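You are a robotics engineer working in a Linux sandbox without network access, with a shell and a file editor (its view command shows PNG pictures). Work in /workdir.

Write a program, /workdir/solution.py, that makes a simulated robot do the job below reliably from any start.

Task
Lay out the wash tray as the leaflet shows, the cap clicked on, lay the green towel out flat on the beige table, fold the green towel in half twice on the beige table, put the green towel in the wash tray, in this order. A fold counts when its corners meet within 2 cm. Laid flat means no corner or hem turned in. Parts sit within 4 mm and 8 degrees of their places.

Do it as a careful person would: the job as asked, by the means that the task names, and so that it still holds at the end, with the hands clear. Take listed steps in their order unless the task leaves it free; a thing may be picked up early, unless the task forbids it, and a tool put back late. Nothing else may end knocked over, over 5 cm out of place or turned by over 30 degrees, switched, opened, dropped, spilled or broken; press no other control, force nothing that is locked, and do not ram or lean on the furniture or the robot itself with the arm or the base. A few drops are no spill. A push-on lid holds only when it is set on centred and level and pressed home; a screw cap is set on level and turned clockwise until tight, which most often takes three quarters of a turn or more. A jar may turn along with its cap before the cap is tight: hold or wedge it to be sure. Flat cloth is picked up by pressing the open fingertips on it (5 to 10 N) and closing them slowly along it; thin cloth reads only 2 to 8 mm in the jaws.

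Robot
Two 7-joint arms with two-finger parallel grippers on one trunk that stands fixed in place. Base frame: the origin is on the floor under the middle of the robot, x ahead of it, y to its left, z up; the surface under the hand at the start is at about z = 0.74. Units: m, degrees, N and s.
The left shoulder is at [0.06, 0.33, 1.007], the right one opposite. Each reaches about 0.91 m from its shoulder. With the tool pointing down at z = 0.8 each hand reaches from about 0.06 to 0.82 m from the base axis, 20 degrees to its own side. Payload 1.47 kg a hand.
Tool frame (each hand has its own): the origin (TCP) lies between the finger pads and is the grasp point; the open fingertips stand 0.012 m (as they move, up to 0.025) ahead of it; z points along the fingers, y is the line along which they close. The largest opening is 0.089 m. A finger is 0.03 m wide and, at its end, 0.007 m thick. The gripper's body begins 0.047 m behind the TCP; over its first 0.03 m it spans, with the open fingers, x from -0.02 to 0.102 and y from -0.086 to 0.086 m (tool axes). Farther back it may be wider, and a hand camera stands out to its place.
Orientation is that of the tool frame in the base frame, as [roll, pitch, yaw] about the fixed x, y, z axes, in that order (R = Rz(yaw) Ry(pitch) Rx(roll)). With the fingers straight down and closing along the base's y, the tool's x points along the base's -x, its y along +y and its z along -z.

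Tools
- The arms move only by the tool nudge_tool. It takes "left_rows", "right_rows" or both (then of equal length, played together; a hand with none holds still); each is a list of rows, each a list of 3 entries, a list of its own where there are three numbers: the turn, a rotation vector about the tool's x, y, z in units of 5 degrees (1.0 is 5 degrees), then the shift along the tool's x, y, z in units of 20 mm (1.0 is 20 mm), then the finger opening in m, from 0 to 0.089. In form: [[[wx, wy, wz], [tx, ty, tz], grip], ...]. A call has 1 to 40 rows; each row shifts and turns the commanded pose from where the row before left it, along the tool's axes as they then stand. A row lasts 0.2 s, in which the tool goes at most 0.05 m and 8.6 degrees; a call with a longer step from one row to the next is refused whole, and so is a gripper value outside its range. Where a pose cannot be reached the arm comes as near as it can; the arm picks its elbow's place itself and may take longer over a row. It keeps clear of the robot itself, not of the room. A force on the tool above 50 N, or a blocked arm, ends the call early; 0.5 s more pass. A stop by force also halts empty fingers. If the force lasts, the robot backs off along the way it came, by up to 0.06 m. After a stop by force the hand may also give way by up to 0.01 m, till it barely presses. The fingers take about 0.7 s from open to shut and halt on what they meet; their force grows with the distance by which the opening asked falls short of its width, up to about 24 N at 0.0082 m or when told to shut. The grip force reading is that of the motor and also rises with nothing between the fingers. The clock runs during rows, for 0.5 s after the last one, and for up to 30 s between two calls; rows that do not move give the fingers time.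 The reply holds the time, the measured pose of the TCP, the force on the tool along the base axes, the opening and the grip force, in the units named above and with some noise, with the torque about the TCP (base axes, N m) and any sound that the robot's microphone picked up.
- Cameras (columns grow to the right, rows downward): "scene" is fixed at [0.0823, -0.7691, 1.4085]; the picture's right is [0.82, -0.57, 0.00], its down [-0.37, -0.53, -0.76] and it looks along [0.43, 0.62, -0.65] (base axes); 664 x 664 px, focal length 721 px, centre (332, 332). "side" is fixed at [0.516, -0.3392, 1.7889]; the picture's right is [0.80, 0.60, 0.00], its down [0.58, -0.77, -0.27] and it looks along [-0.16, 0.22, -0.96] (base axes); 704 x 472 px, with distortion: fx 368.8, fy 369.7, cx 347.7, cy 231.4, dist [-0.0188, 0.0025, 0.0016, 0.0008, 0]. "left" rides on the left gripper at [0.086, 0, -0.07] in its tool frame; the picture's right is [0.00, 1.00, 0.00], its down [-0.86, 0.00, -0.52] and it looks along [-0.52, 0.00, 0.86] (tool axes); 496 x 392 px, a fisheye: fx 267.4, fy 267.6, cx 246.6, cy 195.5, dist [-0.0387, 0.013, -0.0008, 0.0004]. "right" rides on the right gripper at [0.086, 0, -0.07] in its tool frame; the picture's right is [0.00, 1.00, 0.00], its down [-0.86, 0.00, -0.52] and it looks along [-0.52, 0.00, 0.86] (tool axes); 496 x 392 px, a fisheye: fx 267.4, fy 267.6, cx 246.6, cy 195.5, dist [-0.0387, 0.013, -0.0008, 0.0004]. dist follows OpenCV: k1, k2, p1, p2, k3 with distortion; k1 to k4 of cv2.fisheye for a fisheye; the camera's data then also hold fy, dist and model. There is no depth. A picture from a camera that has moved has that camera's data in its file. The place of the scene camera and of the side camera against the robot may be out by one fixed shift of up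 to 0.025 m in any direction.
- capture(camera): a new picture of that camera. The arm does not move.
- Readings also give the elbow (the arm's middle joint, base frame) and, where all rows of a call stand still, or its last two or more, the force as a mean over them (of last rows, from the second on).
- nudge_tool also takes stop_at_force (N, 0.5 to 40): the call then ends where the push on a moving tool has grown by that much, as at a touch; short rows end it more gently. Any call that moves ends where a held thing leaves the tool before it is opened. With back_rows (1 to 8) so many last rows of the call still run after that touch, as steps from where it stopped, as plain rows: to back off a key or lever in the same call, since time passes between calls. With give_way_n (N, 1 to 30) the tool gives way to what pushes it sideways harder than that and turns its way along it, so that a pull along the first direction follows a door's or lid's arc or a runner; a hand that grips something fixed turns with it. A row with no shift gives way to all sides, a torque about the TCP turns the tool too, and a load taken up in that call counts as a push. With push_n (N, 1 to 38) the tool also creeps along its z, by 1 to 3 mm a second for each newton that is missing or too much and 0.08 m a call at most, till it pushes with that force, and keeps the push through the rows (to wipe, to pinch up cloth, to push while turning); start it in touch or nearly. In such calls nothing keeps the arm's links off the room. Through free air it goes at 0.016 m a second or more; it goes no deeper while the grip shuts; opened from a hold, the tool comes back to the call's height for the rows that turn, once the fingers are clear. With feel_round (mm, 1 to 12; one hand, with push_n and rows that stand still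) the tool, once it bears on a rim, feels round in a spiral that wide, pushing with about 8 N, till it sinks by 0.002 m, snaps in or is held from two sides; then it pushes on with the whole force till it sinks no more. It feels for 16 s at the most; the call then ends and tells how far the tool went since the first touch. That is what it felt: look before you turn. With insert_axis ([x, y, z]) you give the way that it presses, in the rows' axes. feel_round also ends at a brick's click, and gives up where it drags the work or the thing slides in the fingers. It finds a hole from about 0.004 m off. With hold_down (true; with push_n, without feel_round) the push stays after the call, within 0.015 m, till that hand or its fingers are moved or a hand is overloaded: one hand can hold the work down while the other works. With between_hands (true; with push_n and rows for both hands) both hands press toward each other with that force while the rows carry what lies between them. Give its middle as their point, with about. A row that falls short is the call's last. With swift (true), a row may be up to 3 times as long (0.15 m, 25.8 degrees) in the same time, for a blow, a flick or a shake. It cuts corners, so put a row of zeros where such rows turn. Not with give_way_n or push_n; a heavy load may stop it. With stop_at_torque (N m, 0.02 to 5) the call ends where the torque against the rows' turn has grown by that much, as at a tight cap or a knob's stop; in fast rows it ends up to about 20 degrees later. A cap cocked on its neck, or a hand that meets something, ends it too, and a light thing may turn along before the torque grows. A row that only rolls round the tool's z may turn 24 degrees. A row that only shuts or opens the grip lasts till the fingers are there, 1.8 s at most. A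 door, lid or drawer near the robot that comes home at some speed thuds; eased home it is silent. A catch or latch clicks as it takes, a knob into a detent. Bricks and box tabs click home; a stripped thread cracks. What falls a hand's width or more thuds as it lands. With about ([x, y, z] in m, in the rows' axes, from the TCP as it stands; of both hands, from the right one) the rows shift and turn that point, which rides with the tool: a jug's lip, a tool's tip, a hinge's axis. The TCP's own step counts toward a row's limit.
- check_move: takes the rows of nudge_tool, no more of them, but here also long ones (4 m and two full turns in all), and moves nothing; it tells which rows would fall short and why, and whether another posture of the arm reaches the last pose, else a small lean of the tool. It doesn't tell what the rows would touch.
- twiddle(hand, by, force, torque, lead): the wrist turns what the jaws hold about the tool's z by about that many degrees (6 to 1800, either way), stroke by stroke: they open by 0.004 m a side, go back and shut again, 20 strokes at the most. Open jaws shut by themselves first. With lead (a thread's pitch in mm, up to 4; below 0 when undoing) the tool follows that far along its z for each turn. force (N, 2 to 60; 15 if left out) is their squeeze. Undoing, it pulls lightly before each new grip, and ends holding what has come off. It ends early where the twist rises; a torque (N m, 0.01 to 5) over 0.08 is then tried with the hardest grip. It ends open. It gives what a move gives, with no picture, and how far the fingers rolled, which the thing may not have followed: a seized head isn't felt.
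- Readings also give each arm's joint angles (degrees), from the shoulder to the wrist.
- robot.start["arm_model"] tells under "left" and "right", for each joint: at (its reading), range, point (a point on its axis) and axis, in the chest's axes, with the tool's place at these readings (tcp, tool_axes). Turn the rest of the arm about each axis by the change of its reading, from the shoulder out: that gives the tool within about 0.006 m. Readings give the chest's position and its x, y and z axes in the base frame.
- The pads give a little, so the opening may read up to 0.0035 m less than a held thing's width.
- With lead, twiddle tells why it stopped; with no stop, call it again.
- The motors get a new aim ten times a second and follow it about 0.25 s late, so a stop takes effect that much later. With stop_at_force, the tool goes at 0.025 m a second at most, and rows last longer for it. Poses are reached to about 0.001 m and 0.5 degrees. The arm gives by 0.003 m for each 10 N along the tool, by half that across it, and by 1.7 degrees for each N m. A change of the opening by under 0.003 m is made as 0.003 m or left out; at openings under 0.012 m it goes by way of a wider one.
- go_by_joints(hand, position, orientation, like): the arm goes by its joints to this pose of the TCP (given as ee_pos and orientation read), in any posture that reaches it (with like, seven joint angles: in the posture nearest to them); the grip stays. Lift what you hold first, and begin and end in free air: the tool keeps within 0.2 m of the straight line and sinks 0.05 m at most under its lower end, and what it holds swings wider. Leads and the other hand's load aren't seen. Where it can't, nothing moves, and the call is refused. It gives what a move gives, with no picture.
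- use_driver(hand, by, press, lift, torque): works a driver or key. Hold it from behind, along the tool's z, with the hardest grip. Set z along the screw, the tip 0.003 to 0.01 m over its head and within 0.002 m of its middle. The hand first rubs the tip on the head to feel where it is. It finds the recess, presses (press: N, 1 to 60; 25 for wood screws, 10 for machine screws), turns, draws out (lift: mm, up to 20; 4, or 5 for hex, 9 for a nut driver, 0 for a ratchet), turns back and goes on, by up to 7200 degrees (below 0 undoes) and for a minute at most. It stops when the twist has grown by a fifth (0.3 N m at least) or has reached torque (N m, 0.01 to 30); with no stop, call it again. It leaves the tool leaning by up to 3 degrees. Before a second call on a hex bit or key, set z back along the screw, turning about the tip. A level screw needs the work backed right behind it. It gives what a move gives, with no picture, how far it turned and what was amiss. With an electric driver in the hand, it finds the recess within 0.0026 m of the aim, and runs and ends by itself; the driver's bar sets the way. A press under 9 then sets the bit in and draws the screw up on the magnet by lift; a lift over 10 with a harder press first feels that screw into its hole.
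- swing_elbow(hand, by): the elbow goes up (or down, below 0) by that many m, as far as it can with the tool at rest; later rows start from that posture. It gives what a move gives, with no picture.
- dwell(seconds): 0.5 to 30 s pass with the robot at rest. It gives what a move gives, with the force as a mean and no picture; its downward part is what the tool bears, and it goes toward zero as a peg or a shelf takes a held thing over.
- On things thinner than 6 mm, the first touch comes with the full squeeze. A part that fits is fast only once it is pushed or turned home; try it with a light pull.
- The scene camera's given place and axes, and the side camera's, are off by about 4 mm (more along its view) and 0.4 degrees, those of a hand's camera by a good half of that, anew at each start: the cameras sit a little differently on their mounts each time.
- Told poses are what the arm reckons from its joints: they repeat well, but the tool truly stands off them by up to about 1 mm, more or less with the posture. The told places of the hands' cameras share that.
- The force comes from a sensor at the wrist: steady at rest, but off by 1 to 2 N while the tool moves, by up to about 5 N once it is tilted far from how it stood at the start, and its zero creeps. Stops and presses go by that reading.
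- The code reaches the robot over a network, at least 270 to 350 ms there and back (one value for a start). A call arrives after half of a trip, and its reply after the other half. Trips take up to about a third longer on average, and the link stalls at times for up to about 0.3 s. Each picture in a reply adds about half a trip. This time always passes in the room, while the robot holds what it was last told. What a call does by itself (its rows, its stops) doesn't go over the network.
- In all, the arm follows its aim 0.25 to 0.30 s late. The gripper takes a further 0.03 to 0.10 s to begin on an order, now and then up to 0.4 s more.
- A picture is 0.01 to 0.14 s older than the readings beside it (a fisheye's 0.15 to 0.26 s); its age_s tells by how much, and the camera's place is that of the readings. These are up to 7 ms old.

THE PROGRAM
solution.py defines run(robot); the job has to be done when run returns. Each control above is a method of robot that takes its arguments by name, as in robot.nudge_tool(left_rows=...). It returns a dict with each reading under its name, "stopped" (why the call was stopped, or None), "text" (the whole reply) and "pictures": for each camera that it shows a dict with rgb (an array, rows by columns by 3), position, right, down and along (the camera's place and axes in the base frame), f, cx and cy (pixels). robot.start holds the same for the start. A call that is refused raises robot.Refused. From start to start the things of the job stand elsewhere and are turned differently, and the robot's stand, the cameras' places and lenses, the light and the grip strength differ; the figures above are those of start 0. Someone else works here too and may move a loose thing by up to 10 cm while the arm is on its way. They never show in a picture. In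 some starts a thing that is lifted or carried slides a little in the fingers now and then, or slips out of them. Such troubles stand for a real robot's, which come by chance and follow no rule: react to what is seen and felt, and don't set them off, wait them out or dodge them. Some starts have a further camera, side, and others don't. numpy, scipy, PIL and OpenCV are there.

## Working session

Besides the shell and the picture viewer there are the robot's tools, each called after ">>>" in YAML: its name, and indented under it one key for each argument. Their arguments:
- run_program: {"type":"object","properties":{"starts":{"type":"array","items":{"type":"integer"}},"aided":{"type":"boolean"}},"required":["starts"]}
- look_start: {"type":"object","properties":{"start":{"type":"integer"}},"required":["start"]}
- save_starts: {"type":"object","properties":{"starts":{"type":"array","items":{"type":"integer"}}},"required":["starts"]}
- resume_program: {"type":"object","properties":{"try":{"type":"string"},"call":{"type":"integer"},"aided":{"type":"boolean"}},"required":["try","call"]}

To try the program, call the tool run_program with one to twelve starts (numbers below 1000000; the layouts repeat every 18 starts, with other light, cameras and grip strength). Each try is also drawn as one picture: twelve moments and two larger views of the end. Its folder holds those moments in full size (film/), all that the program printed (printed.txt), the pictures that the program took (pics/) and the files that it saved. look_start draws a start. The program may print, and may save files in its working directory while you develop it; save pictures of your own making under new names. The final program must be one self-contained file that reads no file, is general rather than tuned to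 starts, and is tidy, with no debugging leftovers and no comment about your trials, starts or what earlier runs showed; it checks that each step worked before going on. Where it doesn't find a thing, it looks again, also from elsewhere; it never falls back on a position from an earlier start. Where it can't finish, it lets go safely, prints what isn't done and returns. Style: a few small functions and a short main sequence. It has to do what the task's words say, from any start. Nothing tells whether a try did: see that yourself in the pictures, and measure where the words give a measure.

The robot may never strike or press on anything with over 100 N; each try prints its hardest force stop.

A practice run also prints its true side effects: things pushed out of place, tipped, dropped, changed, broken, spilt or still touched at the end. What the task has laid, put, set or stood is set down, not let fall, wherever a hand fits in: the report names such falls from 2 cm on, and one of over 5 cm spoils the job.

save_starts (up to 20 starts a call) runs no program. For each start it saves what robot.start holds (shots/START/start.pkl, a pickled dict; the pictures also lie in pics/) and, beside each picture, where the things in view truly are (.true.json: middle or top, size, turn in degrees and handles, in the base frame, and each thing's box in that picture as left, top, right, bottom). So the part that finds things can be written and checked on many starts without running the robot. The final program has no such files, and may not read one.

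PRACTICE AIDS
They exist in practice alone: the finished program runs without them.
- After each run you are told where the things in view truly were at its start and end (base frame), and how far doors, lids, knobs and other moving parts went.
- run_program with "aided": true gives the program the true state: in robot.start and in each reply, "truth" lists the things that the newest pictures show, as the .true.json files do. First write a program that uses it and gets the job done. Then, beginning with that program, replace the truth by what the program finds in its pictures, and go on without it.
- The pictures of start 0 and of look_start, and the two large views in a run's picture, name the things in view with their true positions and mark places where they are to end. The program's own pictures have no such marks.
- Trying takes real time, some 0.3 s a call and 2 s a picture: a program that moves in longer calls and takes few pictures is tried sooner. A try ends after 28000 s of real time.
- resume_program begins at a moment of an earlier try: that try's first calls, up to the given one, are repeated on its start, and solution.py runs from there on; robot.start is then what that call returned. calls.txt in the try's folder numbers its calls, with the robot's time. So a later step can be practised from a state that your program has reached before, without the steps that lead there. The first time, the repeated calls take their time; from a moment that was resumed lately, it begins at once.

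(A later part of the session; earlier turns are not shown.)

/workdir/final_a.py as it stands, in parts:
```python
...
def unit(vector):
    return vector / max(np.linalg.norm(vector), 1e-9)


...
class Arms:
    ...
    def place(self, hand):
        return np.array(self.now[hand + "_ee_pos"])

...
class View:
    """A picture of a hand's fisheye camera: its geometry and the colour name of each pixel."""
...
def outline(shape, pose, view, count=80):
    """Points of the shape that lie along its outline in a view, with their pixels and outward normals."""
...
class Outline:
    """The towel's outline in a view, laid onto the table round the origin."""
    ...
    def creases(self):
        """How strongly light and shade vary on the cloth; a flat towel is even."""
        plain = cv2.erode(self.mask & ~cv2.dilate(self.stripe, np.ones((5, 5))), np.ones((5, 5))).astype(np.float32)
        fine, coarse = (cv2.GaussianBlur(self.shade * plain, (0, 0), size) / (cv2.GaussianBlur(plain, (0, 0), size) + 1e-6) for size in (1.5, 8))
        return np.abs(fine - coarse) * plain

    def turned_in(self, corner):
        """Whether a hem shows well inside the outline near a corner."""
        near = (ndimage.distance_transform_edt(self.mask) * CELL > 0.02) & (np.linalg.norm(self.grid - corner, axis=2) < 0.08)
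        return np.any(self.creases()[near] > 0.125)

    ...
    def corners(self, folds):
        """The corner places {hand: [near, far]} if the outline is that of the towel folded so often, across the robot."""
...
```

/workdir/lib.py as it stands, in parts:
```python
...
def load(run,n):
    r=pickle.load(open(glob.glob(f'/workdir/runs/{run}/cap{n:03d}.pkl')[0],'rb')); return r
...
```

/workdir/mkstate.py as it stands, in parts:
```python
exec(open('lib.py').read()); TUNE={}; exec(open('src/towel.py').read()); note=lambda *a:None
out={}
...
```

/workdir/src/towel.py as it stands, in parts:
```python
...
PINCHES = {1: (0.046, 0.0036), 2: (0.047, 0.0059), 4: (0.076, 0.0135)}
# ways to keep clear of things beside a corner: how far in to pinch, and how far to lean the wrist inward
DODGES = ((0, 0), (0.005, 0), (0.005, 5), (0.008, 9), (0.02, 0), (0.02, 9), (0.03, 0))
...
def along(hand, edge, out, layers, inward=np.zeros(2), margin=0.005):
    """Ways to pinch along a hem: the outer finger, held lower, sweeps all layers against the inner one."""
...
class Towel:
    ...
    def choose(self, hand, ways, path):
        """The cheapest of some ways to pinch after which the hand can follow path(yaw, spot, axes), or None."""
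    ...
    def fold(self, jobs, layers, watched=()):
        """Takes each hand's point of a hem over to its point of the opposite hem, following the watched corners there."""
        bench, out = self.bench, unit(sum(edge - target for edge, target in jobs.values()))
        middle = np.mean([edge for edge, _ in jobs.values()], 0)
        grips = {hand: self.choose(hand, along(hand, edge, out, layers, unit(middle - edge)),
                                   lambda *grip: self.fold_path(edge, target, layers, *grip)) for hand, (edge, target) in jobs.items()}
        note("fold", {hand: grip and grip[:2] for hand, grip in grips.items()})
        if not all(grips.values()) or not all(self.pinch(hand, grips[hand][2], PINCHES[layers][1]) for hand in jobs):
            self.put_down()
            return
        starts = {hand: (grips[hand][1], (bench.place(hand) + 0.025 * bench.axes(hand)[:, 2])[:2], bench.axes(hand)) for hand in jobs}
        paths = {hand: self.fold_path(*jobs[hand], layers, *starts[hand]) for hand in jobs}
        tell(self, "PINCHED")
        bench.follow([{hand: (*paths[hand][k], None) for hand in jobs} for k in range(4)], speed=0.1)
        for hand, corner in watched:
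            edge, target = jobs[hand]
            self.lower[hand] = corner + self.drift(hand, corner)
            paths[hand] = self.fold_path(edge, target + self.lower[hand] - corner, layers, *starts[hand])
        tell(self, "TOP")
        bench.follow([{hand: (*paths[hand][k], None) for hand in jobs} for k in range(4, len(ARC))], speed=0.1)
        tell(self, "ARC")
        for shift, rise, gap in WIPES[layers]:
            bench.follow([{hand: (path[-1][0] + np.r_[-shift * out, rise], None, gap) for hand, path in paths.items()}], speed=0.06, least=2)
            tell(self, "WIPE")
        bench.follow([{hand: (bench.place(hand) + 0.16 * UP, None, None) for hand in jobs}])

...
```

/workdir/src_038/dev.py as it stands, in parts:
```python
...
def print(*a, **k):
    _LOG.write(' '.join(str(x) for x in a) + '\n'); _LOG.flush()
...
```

View /workdir/v/a.png

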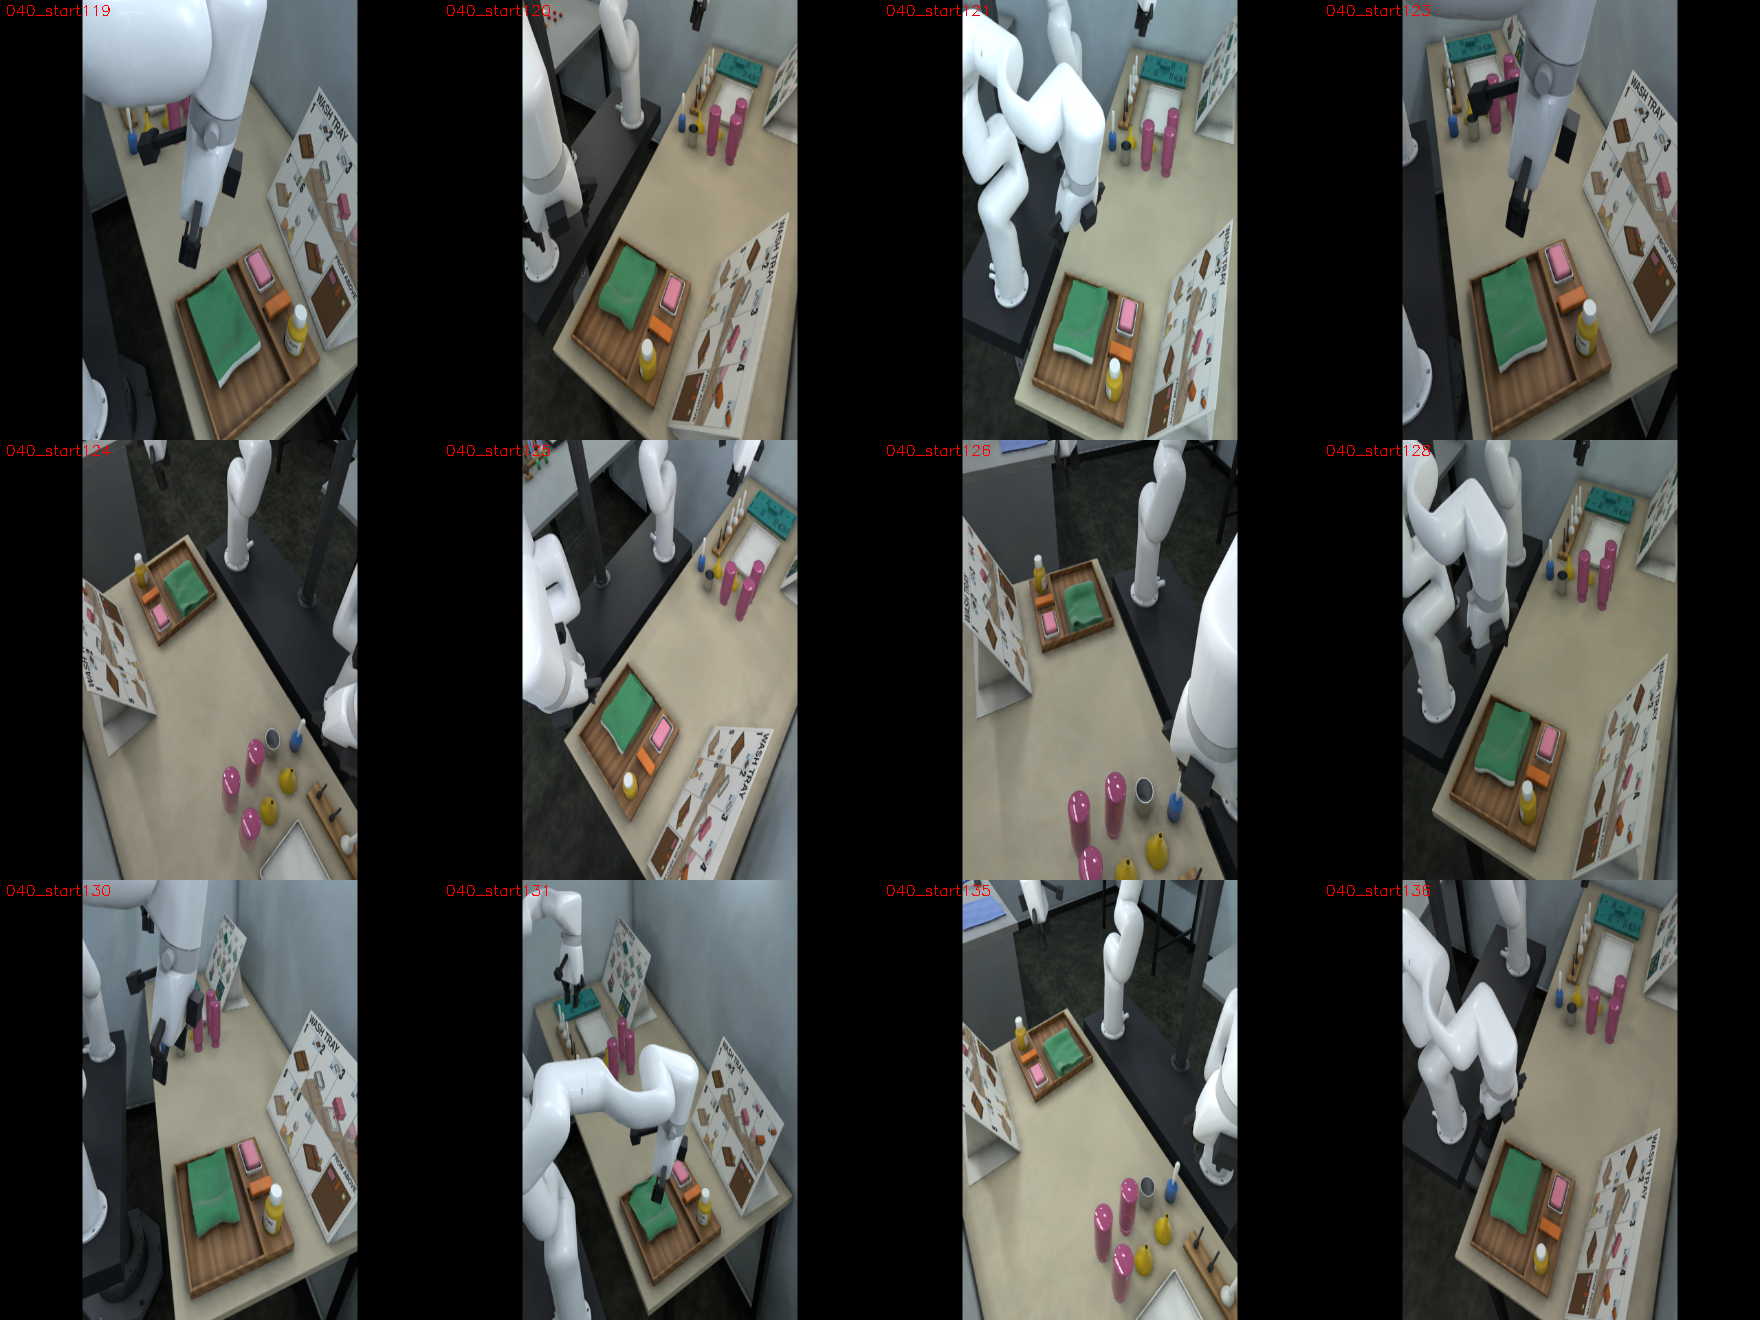

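View /workdir/v/b.png

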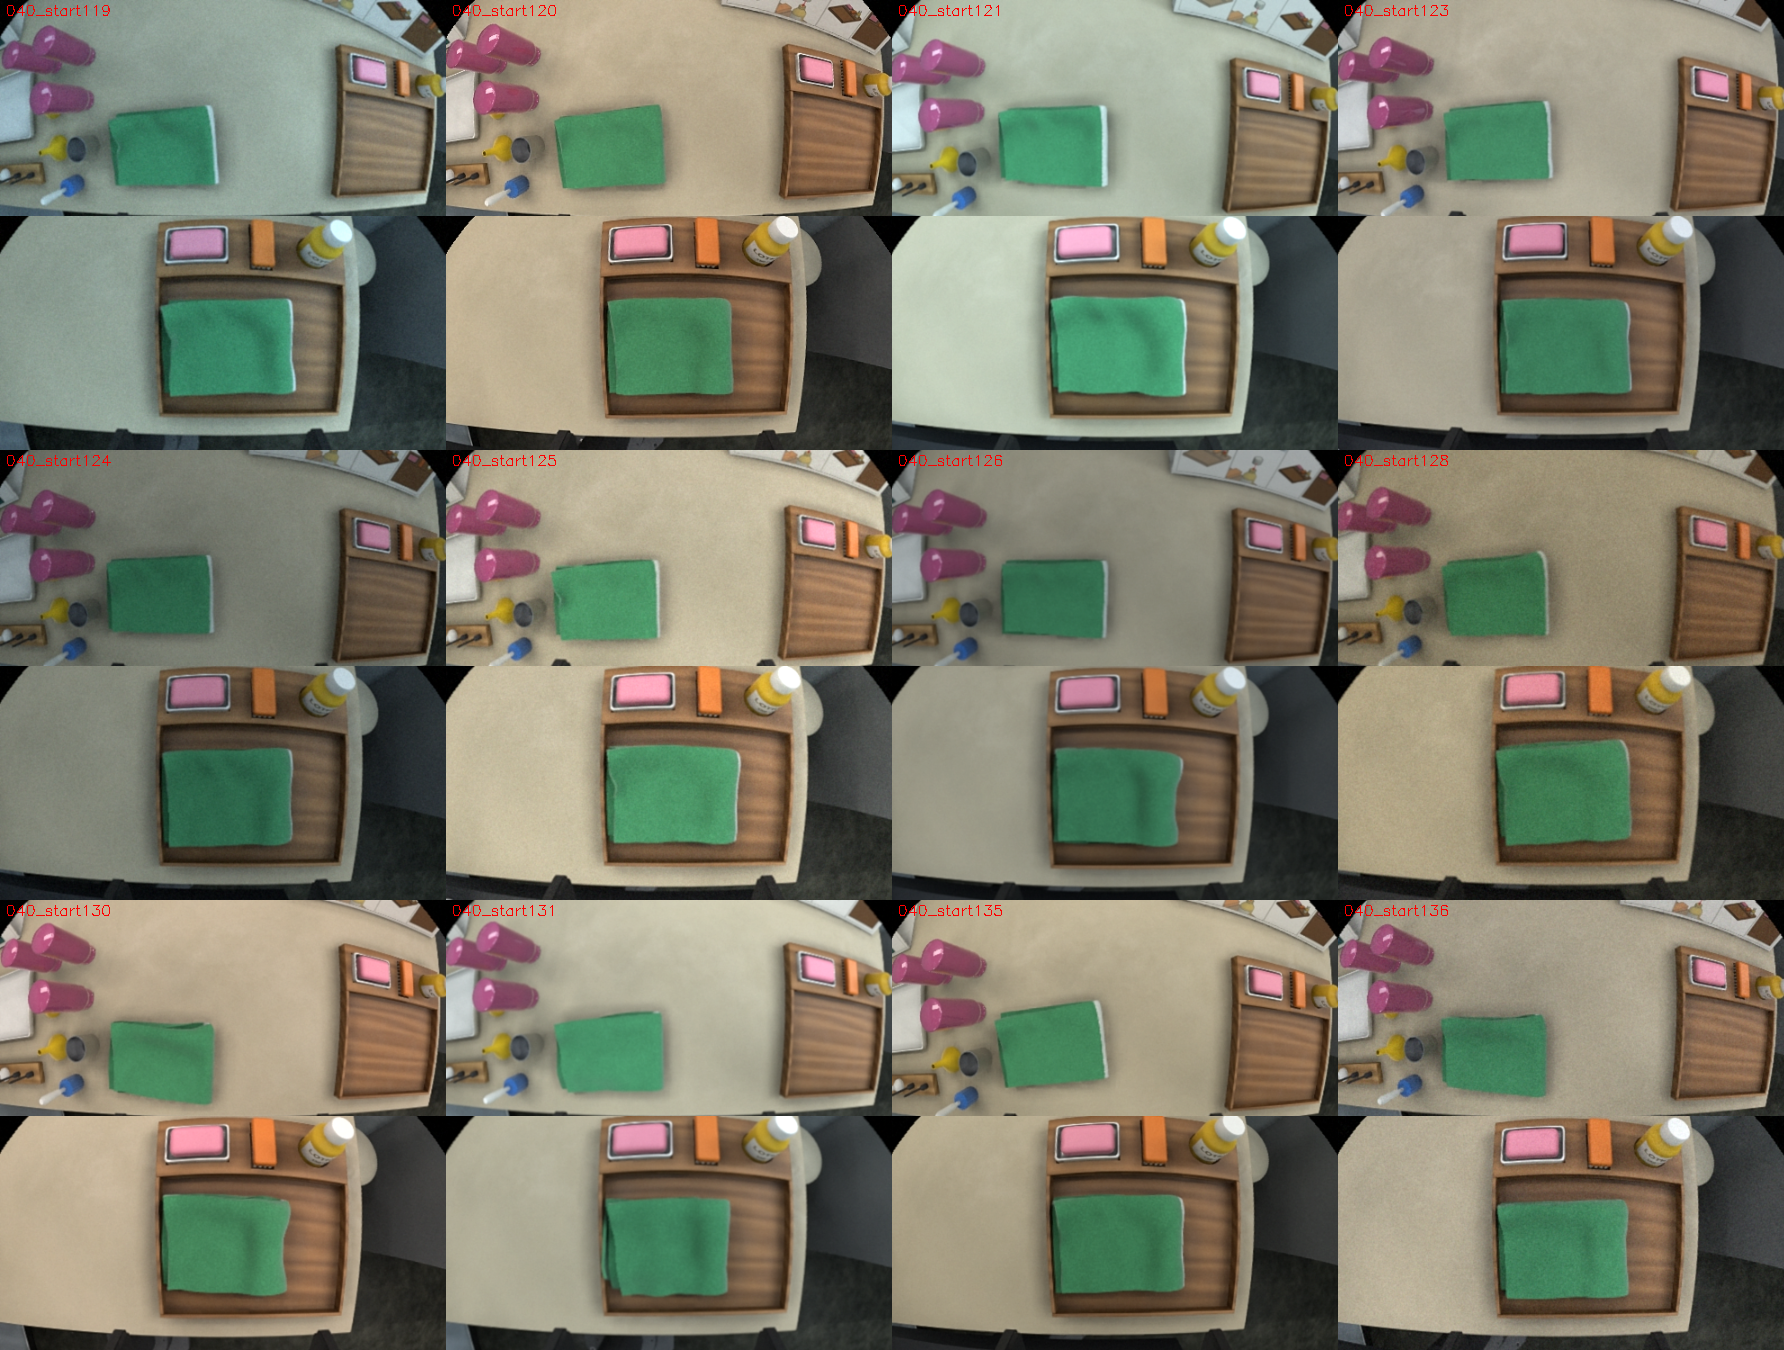

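```bash
cd /workdir; cp -r src src_040; python3 - <<'E'
p='src/outline.py'; s=open(p).read()
old="return np.any(self.creases()[near] > 0.125)"
assert old in s
s=s.replace(old,"return near.any() and np.percentile(self.creases()[near], 90) > 0.067"); open(p,'w').write(s)
p='src/towel.py'; s=open(p).read()
old='''        grips = {hand: self.choose(hand, along(hand, edge, out, layers, unit(middle - edge)),
'''
new='''        margins = dict(zip(jobs, MARGINS))
        grips = {hand: self.choose(hand, along(hand, edge, out, layers, unit(middle - edge), margins[hand]),
'''
assert old in s; s=s.replace(old,new)
old="# ways to keep clear of things beside a corner"
new="# how far beyond the hem the outer finger lands, for the first hand and the second: the first pinch pushes the other corner out\nMARGINS = (0.005, 0.011)\n"+old
assert old in s; s=s.replace(old,new)
open(p,'w').write(s)
E
python3 final.py; diff final_a.py solution.py
cat > t45.py <<'E'
import pickle,glob,json,numpy as np,cv2
from multiprocessing import Pool
import solution as S
from scipy import ndimage
def pic(f):
    d=json.load(open(f[:-4]+'.json')); d['rgb']=cv2.imread(f)[...,::-1].copy(); return d
def one(r):
    fs=sorted(glob.glob(f'{r}/pics/*_right.png'),key=lambda f:int(f.split('/')[-1].split('_')[0]))
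    beige=S.View(pic(fs[0])).beige; out=[]
    for f in fs[12:]:
        p=pic(f)
        if abs(p['position'][2]-1.172)>0.01: continue
        v=S.View(p,beige=beige); o=S.Outline(v,v.place[:2]-[0,.375])
        for mode in (1,2):
            ti=S.Outline.turned_in; S.Outline.turned_in=lambda *a:False
            C=o.corners(mode) if o.tips else None
            S.Outline.turned_in=ti
            if C:
                cr=o.creases(); dist=ndimage.distance_transform_edt(o.mask)*S.CELL
                out.append((f[5:],mode,[round(float(np.percentile(cr[(dist>.02)&(np.linalg.norm(o.grid-C[h][0],axis=2)<0.08)],90)),3) for h in C],'ok' if o.corners(mode) else 'REJECTED'))
    return out
if __name__=='__main__':
    import sys
    for res in Pool(6).map(one,sorted(glob.glob(f'runs/{sys.argv[1]}_*'))):
        for r in res: print(*r)
E
python3 t45.py 040
```

```text
1403 lines
941c941
<         return np.any(self.creases()[near] > 0.125)
---
>         return near.any() and np.percentile(self.creases()[near], 90) > 0.067
991a992,993
> # how far beyond the hem the outer finger lands, for the first hand and the second: the first pinch pushes the other corner out
> MARGINS = (0.005, 0.011)
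1302c1304,1305
<         grips = {hand: self.choose(hand, along(hand, edge, out, layers, unit(middle - edge)),
---
>         margins = dict(zip(jobs, MARGINS))
>         grips = {hand: self.choose(hand, along(hand, edge, out, layers, unit(middle - edge), margins[hand]),
040_start119/pics/354_right.png 1 [0.018, 0.027] ok
040_start119/pics/371_right.png 2 [0.031, 0.03] ok
040_start120/pics/324_right.png 2 [0.079, 0.083] REJECTED
040_start120/pics/407_right.png 1 [0.022, 0.016] ok
040_start120/pics/424_right.png 2 [0.025, 0.019] ok
040_start121/pics/357_right.png 1 [0.02, 0.022] ok
040_start121/pics/374_right.png 2 [0.041, 0.018] ok
040_start123/pics/339_right.png 1 [0.009, 0.036] ok
040_start123/pics/356_right.png 2 [0.026, 0.011] ok
040_start124/pics/320_right.png 1 [0.017, 0.014] ok
040_start124/pics/338_right.png 2 [0.043, 0.016] ok
040_start125/pics/449_right.png 1 [0.015, 0.023] ok
040_start125/pics/466_right.png 2 [0.036, 0.014] ok
040_start126/pics/336_right.png 1 [0.012, 0.012] ok
040_start126/pics/353_right.png 2 [0.025, 0.015] ok
040_start128/pics/343_right.png 1 [0.023, 0.024] ok
040_start128/pics/360_right.png 2 [0.021, 0.018] ok
040_start130/pics/328_right.png 1 [0.018, 0.013] ok
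040_start130/pics/345_right.png 2 [0.039, 0.019] ok
040_start131/pics/468_right.png 1 [0.089, 0.014] REJECTED
040_start131/pics/485_right.png 2 [0.021, 0.013] ok
040_start135/pics/350_right.png 1 [0.011, 0.017] ok
040_start135/pics/367_right.png 2 [0.029, 0.01] ok
040_start136/pics/335_right.png 1 [0.111, 0.024] REJECTED
040_start136/pics/337_right.png 1 [0.103, 0.023] REJECTED
040_start136/pics/731_right.png 1 [0.033, 0.029] ok
040_start136/pics/747_right.png 2 [0.031, 0.02] ok
```

```bash
cd /workdir; cp solution.py final_b.py
```

```text
(no output)
```

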